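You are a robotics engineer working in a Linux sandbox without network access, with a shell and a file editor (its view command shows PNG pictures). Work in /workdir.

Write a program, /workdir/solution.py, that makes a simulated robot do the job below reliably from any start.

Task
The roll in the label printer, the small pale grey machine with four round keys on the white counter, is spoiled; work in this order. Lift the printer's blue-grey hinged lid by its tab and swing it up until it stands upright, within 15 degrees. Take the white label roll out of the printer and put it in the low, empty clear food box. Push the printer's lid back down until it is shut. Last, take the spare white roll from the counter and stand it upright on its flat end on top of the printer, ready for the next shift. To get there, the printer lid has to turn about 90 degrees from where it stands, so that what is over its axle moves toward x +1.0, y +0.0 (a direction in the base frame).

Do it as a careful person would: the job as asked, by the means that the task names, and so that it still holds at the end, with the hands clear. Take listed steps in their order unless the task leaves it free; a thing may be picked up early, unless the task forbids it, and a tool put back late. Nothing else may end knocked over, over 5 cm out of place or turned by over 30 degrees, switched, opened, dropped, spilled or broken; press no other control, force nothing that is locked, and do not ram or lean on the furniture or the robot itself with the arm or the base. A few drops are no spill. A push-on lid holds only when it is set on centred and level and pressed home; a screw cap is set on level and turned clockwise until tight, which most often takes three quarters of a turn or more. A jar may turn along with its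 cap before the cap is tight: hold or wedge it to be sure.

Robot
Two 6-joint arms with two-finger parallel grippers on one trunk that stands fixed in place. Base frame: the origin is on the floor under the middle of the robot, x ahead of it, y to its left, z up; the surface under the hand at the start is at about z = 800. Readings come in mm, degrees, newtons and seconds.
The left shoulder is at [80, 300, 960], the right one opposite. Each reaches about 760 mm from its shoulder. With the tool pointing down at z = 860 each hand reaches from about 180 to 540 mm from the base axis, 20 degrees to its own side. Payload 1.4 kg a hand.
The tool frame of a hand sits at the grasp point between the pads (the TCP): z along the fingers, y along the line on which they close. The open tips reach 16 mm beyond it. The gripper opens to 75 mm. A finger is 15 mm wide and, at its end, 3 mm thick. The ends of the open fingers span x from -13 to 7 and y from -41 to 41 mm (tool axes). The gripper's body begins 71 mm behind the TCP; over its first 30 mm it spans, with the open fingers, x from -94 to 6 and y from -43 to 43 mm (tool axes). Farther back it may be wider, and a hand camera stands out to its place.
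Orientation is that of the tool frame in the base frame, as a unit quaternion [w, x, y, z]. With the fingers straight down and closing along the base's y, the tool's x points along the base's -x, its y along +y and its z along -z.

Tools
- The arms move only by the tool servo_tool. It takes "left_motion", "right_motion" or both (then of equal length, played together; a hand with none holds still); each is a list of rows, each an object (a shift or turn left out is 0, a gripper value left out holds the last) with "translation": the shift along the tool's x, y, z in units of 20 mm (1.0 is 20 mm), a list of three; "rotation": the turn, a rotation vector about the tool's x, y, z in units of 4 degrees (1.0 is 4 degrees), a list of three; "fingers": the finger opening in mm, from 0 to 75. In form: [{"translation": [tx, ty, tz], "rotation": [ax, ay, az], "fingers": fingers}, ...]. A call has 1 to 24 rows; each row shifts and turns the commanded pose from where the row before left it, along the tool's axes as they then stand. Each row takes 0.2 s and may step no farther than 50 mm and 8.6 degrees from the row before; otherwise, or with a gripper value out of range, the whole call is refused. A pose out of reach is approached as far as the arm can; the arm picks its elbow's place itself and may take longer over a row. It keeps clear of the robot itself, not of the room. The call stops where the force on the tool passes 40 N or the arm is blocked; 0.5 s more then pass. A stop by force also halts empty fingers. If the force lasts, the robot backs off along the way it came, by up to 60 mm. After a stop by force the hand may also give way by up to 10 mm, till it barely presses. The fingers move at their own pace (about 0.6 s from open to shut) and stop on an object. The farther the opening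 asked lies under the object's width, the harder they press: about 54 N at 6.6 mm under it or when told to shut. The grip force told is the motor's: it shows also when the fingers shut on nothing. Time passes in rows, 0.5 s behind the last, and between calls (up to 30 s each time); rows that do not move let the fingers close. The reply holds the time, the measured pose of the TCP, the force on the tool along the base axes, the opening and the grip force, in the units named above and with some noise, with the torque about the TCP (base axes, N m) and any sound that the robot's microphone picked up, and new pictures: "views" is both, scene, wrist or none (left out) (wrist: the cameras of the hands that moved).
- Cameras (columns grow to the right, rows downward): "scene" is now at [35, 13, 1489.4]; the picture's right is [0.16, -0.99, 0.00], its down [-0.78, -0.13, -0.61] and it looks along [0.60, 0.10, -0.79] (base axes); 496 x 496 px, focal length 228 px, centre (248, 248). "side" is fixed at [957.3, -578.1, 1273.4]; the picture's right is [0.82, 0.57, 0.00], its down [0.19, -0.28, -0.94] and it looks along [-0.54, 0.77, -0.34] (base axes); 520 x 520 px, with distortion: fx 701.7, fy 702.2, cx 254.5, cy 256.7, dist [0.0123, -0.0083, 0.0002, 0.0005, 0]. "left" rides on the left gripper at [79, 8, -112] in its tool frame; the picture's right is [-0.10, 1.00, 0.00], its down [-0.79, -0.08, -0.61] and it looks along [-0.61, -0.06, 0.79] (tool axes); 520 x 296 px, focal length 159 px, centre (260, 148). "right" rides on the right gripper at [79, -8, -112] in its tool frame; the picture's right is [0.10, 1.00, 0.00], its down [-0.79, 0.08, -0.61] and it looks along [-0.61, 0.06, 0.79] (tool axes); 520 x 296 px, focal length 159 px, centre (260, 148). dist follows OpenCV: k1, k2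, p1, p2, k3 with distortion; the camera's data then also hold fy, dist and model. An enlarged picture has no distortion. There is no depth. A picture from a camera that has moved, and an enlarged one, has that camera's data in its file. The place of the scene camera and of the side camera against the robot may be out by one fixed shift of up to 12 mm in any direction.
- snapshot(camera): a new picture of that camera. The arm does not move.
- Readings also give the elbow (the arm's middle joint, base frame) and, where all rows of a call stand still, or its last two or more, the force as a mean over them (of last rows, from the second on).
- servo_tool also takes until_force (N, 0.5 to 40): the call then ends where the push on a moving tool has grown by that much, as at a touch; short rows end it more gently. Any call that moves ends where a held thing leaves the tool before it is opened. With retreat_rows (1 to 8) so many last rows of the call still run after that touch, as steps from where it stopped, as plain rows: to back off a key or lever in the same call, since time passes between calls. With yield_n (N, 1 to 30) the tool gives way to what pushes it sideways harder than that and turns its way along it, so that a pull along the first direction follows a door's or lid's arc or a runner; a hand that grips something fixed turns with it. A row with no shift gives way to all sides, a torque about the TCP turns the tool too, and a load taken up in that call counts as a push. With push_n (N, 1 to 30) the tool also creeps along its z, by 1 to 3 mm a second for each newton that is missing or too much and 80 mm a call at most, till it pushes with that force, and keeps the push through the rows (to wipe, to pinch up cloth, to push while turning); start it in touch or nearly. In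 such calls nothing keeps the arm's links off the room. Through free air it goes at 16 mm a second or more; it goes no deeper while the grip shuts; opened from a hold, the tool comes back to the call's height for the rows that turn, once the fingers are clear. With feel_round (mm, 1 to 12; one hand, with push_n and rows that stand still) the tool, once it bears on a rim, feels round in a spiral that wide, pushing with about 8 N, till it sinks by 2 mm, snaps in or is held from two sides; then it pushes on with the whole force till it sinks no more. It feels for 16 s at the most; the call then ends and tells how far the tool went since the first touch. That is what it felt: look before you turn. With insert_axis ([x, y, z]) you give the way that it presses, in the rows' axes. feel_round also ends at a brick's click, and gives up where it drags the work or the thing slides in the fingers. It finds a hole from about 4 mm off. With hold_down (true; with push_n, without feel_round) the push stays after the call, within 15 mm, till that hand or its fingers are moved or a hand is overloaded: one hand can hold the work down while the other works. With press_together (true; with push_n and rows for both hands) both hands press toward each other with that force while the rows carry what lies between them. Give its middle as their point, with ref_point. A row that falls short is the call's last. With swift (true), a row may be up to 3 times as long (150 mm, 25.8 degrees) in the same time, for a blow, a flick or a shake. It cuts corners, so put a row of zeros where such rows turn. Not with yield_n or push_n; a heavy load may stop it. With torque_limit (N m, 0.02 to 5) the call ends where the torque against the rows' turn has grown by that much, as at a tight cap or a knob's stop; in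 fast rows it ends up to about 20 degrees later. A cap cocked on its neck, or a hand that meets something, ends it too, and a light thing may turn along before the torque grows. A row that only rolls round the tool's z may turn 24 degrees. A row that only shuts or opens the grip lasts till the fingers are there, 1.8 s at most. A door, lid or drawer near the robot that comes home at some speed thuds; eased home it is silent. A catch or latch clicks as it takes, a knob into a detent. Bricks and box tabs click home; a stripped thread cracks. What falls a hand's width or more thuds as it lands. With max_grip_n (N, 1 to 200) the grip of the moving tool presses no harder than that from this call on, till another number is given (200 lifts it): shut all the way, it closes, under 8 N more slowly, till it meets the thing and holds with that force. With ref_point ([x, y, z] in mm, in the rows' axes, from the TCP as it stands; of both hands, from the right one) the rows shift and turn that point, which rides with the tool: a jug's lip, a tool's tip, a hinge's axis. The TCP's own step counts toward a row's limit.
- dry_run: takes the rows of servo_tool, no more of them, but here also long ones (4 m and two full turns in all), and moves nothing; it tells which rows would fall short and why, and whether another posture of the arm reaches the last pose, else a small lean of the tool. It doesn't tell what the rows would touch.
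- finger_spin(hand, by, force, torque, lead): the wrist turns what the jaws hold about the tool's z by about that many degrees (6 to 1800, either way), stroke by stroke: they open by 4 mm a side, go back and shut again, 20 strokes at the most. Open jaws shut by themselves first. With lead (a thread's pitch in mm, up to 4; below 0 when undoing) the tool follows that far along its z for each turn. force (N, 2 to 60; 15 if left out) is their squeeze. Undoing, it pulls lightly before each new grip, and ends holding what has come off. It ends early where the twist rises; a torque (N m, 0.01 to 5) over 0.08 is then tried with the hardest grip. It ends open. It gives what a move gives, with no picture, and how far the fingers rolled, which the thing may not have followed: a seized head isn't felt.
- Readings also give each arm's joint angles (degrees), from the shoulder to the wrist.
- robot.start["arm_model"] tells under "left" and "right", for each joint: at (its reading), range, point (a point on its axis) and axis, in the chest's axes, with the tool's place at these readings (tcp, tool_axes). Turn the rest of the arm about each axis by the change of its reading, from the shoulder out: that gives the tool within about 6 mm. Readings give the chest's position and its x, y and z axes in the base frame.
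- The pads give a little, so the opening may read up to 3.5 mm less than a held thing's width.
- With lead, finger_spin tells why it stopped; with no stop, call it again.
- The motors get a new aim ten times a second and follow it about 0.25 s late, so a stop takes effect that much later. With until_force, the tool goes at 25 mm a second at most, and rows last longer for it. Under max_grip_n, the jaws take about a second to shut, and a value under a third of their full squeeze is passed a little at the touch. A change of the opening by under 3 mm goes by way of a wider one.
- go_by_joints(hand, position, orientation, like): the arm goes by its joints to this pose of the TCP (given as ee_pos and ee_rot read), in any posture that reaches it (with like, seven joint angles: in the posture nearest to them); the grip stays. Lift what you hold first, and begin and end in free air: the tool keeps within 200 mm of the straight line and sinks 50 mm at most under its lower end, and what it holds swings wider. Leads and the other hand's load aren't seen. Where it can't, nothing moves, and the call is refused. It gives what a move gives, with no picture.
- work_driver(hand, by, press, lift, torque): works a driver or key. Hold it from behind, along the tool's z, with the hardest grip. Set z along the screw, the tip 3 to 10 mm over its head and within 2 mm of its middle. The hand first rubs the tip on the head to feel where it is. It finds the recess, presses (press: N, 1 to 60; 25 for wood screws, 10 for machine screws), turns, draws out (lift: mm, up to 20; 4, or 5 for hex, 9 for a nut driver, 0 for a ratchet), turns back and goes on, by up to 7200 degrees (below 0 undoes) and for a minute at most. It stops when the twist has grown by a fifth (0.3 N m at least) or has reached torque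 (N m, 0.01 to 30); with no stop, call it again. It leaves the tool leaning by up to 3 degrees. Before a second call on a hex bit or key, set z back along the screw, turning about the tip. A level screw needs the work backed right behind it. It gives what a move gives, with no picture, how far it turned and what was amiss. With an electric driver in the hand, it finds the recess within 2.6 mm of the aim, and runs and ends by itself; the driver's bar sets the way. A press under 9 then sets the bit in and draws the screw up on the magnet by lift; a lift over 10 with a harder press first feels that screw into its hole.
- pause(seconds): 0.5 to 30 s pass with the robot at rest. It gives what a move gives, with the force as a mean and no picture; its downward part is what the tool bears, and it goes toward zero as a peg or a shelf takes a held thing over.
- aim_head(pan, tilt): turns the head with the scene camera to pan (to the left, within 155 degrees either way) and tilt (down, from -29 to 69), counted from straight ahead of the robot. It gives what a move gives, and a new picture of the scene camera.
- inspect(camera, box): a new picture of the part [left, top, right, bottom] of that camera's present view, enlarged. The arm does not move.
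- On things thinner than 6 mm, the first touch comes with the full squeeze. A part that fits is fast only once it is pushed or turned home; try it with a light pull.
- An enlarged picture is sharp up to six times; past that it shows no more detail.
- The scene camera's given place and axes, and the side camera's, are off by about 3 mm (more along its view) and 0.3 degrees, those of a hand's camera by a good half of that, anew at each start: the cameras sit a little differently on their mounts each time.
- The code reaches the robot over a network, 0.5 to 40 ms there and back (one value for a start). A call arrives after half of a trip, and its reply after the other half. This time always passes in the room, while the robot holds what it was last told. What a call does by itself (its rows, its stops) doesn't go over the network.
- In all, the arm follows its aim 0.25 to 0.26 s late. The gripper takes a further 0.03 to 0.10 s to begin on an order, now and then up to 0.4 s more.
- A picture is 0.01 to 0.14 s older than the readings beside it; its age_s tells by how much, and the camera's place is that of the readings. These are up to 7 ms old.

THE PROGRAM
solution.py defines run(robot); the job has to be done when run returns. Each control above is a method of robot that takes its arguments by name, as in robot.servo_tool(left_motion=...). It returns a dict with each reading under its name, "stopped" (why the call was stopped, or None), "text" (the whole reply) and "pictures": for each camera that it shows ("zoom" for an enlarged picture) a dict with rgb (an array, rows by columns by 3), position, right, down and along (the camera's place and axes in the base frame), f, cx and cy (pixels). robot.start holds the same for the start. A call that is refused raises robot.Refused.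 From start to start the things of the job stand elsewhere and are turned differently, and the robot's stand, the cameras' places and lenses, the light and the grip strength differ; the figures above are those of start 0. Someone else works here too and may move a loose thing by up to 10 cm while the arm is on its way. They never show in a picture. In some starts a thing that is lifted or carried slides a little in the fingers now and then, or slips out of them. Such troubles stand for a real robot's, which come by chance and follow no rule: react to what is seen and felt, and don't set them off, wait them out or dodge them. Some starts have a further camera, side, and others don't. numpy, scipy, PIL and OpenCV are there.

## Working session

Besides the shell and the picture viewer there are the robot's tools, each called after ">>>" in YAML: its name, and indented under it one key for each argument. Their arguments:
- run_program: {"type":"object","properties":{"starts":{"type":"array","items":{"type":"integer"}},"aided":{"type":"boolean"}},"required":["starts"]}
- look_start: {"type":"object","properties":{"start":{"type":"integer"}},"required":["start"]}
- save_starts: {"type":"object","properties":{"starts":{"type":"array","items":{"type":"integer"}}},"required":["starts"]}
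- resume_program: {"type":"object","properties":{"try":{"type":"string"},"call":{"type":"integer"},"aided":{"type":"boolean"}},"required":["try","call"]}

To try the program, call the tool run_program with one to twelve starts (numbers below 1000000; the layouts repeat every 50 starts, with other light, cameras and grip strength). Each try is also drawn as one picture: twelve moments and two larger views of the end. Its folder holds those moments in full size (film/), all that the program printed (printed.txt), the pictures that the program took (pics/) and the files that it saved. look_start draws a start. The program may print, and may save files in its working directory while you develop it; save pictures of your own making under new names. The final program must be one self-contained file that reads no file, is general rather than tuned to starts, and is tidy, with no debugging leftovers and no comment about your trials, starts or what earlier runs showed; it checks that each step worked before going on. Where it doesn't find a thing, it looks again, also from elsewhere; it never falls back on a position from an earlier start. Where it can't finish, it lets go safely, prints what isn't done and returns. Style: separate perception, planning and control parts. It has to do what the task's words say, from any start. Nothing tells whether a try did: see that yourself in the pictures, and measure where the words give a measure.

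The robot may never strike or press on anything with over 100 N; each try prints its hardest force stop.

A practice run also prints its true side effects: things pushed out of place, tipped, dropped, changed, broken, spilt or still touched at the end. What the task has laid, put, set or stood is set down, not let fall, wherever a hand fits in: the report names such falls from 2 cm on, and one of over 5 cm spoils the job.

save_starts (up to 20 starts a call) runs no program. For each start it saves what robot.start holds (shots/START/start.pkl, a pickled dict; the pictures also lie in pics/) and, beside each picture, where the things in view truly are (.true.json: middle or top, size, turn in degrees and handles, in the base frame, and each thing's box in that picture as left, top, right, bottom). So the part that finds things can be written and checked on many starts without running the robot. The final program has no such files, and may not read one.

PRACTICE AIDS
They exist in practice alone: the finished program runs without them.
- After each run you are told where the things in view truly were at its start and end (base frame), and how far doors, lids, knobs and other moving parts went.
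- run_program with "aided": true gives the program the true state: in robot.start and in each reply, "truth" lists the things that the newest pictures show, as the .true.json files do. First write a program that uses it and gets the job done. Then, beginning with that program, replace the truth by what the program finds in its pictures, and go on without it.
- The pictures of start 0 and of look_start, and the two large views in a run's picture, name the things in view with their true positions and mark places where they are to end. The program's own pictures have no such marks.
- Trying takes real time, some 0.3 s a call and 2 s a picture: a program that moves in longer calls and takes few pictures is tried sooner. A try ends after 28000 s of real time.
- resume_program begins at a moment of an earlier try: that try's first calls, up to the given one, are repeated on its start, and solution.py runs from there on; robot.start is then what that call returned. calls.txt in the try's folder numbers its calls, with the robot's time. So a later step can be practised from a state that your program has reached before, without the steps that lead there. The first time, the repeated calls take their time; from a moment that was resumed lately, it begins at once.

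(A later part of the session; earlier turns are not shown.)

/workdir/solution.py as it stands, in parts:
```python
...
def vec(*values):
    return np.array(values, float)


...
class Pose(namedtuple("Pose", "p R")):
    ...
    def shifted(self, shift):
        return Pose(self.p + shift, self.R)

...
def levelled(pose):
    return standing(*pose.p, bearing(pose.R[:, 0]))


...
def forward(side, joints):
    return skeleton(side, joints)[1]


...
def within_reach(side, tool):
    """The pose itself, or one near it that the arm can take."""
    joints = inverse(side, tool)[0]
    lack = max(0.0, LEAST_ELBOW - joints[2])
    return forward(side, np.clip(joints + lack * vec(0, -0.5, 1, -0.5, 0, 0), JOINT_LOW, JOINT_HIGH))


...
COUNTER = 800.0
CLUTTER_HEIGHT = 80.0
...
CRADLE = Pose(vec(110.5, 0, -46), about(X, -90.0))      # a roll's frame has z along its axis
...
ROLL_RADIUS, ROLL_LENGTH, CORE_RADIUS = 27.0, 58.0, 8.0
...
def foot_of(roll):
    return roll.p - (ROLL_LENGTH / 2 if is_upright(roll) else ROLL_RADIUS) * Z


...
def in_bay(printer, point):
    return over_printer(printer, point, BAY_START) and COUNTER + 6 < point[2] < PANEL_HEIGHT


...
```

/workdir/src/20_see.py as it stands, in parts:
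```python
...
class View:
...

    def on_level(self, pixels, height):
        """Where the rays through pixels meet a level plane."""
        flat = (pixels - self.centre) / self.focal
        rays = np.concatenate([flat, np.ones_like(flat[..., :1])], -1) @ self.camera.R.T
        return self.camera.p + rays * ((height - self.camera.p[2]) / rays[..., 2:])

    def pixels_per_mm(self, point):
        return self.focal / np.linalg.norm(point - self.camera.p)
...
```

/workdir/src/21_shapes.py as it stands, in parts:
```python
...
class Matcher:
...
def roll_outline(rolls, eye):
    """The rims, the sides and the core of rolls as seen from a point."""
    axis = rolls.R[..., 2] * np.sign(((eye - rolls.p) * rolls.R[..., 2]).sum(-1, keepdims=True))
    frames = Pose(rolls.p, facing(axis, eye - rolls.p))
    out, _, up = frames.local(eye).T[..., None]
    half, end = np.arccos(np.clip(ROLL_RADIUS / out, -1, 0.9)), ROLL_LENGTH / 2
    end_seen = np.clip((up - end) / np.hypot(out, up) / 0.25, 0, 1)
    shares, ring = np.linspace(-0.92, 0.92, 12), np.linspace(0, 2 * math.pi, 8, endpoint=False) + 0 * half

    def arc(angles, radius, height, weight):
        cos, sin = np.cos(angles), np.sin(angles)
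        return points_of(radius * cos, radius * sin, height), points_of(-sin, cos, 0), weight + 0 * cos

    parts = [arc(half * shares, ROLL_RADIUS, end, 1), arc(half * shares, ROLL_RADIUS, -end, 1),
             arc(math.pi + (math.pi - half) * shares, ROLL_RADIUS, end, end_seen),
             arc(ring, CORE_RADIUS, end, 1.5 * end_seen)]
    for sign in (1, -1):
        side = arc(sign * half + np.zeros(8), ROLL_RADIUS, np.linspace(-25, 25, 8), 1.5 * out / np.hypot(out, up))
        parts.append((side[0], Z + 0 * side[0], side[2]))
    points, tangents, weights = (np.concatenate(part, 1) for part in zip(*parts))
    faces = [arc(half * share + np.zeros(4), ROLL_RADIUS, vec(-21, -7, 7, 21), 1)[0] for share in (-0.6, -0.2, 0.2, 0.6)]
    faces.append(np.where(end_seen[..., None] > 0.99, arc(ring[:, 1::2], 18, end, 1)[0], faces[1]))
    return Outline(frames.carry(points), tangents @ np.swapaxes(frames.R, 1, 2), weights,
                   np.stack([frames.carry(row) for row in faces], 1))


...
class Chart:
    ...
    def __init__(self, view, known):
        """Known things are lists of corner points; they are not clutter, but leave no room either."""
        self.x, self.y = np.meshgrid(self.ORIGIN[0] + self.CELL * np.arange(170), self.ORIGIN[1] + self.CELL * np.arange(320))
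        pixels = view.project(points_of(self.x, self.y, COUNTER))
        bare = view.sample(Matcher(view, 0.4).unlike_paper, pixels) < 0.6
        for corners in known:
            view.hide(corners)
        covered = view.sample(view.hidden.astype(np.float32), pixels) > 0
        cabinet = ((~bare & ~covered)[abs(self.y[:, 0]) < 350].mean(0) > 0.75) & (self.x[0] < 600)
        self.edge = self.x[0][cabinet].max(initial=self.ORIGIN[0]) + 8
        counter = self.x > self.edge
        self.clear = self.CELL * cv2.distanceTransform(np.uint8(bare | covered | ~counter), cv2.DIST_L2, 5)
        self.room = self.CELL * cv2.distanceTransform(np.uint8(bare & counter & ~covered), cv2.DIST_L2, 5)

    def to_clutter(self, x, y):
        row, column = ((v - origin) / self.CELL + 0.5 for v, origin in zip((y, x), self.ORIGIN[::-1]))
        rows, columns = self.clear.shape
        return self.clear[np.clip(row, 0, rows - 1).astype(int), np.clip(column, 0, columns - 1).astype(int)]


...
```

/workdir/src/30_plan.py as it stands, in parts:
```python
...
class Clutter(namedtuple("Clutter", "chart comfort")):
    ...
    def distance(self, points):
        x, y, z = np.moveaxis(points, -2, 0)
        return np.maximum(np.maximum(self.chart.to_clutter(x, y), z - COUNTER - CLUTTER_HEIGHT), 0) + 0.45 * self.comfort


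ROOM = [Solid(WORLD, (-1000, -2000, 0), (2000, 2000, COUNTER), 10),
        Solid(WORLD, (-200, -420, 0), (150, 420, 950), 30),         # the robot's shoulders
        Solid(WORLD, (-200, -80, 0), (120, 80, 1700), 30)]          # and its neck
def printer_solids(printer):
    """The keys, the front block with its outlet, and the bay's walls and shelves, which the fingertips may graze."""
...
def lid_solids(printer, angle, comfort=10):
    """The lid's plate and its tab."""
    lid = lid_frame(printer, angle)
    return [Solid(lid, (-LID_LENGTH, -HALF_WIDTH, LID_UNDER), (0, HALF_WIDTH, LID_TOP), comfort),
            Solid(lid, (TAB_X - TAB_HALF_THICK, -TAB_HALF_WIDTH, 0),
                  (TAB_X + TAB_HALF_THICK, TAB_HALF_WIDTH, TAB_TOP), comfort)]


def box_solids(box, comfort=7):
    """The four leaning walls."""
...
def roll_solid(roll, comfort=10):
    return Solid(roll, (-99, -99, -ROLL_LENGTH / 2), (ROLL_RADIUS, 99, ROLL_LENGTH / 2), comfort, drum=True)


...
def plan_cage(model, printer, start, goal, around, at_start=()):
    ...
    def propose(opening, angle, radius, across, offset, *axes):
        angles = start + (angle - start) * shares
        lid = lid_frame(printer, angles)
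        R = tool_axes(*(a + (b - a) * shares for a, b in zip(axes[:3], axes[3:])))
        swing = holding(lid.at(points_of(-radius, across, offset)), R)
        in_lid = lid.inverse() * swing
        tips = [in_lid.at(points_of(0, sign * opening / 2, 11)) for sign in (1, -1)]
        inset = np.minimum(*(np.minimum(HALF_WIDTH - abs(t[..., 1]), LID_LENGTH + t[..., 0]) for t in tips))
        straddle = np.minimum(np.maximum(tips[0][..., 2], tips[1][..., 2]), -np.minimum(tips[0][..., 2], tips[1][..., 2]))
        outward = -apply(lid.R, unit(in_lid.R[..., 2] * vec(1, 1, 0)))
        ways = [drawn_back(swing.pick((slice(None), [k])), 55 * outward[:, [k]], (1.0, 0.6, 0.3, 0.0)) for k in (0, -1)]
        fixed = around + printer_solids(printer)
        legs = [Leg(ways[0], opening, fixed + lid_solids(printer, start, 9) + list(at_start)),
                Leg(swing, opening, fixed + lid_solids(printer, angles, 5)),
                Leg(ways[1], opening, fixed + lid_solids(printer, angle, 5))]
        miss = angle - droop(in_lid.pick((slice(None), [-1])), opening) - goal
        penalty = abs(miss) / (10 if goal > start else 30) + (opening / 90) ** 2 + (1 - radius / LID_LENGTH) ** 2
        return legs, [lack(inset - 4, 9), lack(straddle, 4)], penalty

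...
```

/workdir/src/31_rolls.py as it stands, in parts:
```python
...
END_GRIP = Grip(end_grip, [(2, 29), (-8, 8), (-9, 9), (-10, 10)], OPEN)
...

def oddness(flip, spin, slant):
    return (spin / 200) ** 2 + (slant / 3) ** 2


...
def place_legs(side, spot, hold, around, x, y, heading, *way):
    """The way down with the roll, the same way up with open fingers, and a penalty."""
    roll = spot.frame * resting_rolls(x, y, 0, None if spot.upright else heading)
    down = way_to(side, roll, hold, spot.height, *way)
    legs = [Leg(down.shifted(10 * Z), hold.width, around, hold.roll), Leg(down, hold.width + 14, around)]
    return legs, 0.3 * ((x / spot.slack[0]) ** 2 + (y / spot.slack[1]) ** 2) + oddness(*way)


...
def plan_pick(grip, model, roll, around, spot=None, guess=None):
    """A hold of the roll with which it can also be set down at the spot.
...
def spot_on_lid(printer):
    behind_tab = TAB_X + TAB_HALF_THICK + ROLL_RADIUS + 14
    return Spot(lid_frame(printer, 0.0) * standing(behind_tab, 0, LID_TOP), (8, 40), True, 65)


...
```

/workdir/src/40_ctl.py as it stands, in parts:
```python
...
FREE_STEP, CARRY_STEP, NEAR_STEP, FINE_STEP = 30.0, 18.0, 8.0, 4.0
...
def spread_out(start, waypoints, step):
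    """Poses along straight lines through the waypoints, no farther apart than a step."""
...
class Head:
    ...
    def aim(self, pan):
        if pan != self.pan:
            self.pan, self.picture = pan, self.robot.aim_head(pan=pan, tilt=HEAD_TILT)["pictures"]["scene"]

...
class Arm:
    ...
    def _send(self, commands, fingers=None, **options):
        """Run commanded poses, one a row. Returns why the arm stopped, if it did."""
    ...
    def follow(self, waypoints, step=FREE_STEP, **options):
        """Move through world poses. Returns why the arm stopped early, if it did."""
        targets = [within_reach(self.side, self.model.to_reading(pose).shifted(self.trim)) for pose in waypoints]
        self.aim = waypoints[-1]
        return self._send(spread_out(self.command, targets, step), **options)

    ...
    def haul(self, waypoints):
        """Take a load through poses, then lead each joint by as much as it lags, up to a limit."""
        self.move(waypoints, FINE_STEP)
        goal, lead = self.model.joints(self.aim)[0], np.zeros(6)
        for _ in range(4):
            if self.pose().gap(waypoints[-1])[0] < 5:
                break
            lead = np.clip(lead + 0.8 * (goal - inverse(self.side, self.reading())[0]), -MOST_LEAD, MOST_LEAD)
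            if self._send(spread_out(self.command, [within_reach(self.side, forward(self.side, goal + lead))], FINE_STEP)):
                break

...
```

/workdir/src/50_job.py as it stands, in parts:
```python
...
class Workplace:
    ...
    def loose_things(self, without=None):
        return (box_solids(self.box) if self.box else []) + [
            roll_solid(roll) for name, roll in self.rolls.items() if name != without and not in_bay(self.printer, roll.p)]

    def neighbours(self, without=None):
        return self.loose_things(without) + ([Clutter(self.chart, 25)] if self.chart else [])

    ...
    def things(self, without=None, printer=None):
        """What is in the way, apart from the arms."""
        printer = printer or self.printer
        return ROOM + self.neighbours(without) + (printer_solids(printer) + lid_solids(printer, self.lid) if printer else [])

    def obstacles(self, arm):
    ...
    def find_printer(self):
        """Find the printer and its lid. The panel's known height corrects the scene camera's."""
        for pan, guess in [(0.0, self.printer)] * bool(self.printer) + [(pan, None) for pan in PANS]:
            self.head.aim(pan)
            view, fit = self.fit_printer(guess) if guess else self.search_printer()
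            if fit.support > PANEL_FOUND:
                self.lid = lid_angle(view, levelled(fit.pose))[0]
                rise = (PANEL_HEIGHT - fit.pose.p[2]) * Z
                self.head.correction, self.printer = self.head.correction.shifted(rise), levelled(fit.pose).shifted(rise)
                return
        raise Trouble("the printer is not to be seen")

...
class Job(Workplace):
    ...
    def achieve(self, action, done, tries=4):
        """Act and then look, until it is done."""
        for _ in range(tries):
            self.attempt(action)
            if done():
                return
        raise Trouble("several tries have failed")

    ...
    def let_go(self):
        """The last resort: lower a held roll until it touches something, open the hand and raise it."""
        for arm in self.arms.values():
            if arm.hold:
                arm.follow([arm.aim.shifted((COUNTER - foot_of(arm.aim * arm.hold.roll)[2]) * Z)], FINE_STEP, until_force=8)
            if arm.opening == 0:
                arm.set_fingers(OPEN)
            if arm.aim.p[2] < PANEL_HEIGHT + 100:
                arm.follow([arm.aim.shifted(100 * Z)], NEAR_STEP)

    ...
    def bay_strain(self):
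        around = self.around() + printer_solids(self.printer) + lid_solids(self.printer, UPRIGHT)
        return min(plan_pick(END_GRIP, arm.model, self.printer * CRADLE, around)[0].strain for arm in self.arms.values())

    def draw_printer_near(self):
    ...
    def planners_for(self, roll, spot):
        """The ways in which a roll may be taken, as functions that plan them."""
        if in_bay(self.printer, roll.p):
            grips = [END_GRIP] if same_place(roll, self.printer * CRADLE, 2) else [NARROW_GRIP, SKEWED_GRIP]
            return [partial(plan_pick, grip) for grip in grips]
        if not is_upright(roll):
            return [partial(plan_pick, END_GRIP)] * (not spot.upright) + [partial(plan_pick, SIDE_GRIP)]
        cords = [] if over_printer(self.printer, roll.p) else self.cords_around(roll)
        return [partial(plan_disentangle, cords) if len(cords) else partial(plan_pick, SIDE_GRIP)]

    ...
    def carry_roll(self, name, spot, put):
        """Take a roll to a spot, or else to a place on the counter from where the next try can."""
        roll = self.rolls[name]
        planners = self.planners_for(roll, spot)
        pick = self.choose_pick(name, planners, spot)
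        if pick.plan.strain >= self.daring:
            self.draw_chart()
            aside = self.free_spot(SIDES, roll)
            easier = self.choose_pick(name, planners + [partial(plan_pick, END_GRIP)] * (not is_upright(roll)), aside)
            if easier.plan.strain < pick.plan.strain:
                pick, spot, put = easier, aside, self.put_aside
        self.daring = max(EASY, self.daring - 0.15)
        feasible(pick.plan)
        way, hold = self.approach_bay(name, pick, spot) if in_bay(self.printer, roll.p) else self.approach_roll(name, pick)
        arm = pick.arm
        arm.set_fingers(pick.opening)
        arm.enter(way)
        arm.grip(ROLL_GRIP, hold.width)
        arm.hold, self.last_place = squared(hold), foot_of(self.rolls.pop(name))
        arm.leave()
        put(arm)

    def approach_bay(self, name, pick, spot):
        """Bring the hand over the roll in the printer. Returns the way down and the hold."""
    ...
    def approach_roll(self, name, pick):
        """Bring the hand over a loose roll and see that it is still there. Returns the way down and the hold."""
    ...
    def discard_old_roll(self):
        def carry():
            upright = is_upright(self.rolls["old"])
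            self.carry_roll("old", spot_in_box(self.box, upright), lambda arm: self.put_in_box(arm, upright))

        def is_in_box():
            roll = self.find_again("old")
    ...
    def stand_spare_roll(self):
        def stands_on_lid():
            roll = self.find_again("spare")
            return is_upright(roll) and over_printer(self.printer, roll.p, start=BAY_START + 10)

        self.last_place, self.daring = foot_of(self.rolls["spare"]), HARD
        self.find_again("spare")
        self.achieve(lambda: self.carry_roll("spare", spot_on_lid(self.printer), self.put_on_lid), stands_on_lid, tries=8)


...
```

```bash
cd /workdir; python3 - <<'E'
import glob
def sub(f,a,b,n=1):
    s=open(f).read(); assert s.count(a)==n,(f,a,s.count(a)); open(f,'w').write(s.replace(a,b))
sub('src/20_see.py','''    def on_level(self, pixels, height):
        """Where the rays through pixels meet a level plane."""
        flat = (pixels - self.centre) / self.focal
        rays = np.concatenate([flat, np.ones_like(flat[..., :1])], -1) @ self.camera.R.T
        return self.camera.p + rays * ((height - self.camera.p[2]) / rays[..., 2:])

''','')
sub('src/31_rolls.py','def oddness(flip, spin, slant):','def oddness(spin, slant):')
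sub('src/31_rolls.py','oddness(*way)','oddness(*way[1:])',2)
sub('src/21_shapes.py','''    faces = [arc(half * share + np.zeros(4), ROLL_RADIUS, vec(-21, -7, 7, 21), 1)[0] for share in (-0.6, -0.2, 0.2, 0.6)]
''','''    faces = [arc(half * share + np.zeros(4), ROLL_RADIUS, vec(-21, -7, 7, 21), 1)[0]
             for share in (-0.6, -0.2, 0.2, 0.6)]
''')
sub('src/21_shapes.py','''        self.x, self.y = np.meshgrid(self.ORIGIN[0] + self.CELL * np.arange(170), self.ORIGIN[1] + self.CELL * np.arange(320))
''','''        self.x, self.y = np.meshgrid(self.ORIGIN[0] + self.CELL * np.arange(170),
                                     self.ORIGIN[1] + self.CELL * np.arange(320))
''')
sub('src/30_plan.py','''        return np.maximum(np.maximum(self.chart.to_clutter(x, y), z - COUNTER - CLUTTER_HEIGHT), 0) + 0.45 * self.comfort
''','''        gap = np.maximum(self.chart.to_clutter(x, y), z - COUNTER - CLUTTER_HEIGHT)
        return np.maximum(gap, 0) + 0.45 * self.comfort
''')
sub('src/30_plan.py','''        straddle = np.minimum(np.maximum(tips[0][..., 2], tips[1][..., 2]), -np.minimum(tips[0][..., 2], tips[1][..., 2]))
''','''        heights = [tip[..., 2] for tip in tips]
        straddle = np.minimum(np.maximum(*heights), -np.minimum(*heights))
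''')
sub('src/40_ctl.py','''            if self._send(spread_out(self.command, [within_reach(self.side, forward(self.side, goal + lead))], FINE_STEP)):
''','''            led = within_reach(self.side, forward(self.side, goal + lead))
            if self._send(spread_out(self.command, [led], FINE_STEP)):
''')
sub('src/50_job.py','''        return (box_solids(self.box) if self.box else []) + [
            roll_solid(roll) for name, roll in self.rolls.items() if name != without and not in_bay(self.printer, roll.p)]
''','''        rolls = [roll for name, roll in self.rolls.items() if name != without and not in_bay(self.printer, roll.p)]
        return (box_solids(self.box) if self.box else []) + [roll_solid(roll) for roll in rolls]
''')
sub('src/50_job.py','''        return ROOM + self.neighbours(without) + (printer_solids(printer) + lid_solids(printer, self.lid) if printer else [])
''','''        machine = printer_solids(printer) + lid_solids(printer, self.lid) if printer else []
        return ROOM + self.neighbours(without) + machine
''')
sub('src/50_job.py','''                self.head.correction, self.printer = self.head.correction.shifted(rise), levelled(fit.pose).shifted(rise)
''','''                self.head.correction = self.head.correction.shifted(rise)
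                self.printer = levelled(fit.pose).shifted(rise)
''')
sub('src/50_job.py','''                arm.follow([arm.aim.shifted((COUNTER - foot_of(arm.aim * arm.hold.roll)[2]) * Z)], FINE_STEP, until_force=8)
''','''                height = foot_of(arm.aim * arm.hold.roll)[2] - COUNTER
                arm.follow([arm.aim.shifted(-height * Z)], FINE_STEP, until_force=8)
''')
sub('src/50_job.py','''        return min(plan_pick(END_GRIP, arm.model, self.printer * CRADLE, around)[0].strain for arm in self.arms.values())
''','''        cradle = self.printer * CRADLE
        return min(plan_pick(END_GRIP, arm.model, cradle, around)[0].strain for arm in self.arms.values())
''')
sub('src/50_job.py','''        way, hold = self.approach_bay(name, pick, spot) if in_bay(self.printer, roll.p) else self.approach_roll(name, pick)
''','''        if in_bay(self.printer, roll.p):
            way, hold = self.approach_bay(name, pick, spot)
        else:
            way, hold = self.approach_roll(name, pick)
''')
sub('src/50_job.py','''        def stands_on_lid():
''','''        def carry():
            self.carry_roll("spare", spot_on_lid(self.printer), self.put_on_lid)

        def stands_on_lid():
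''')
sub('src/50_job.py','''        self.achieve(lambda: self.carry_roll("spare", spot_on_lid(self.printer), self.put_on_lid), stands_on_lid, tries=8)
''','''        self.achieve(carry, stands_on_lid, tries=8)
''')
E
./b.sh; awk 'length>120{print FILENAME":"FNR": "$0}' solution.py; grep -n "^# ====" -B3 solution.py | grep -v "^--" | awk -F'[-:]' '{print}' | head -0; tools/par.sh tools/mock.py "[0,32]" | cut -c1-250; tools/par.sh tools/mock.py "[3,4]" old | cut -c1-250
```

```text
0 Done. grips 2 cpu 42 robot 231 moved 0 pick:r.9
32 Done. grips 3 cpu 66 robot 344 moved 0 drag:l4.9 pick:l1.1 pick:r.4 pick:l1.0 pick:r1.9 pick:l1.0 pick:l1.0 pick:l3.7 drag:l3.9
3 rolls {'old': (array([677.7, -39.8, 827. ]), array([238.1, -38.1, -58. ])), 'spare': (array([ 519., -187., 829.]), array([ 76.8, -182.5, -56. ]))} box [561. 231. 800.]
3 Looking again: the left arm was stopped: the held thing left the tool. | Stopped: the old roll is not to be seen. Not done: putting the old roll in the box; shutting the lid; leaving the printer in its place; standing the spare roll on the printer.
4 Looking again: the left arm was stopped: the held thing left the tool. | Done. grips 3 cpu 38 robot 215 moved 0 pick:l.0 pick:r.0 lift:l.2 lift:r.1 lift:l.2 pick:l.0 pick:l.1 pick:l.0 place:l.0 place:l.0 cage:l.0 cage:r.0 cage:l.0 press:l.0 pick:r.
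```

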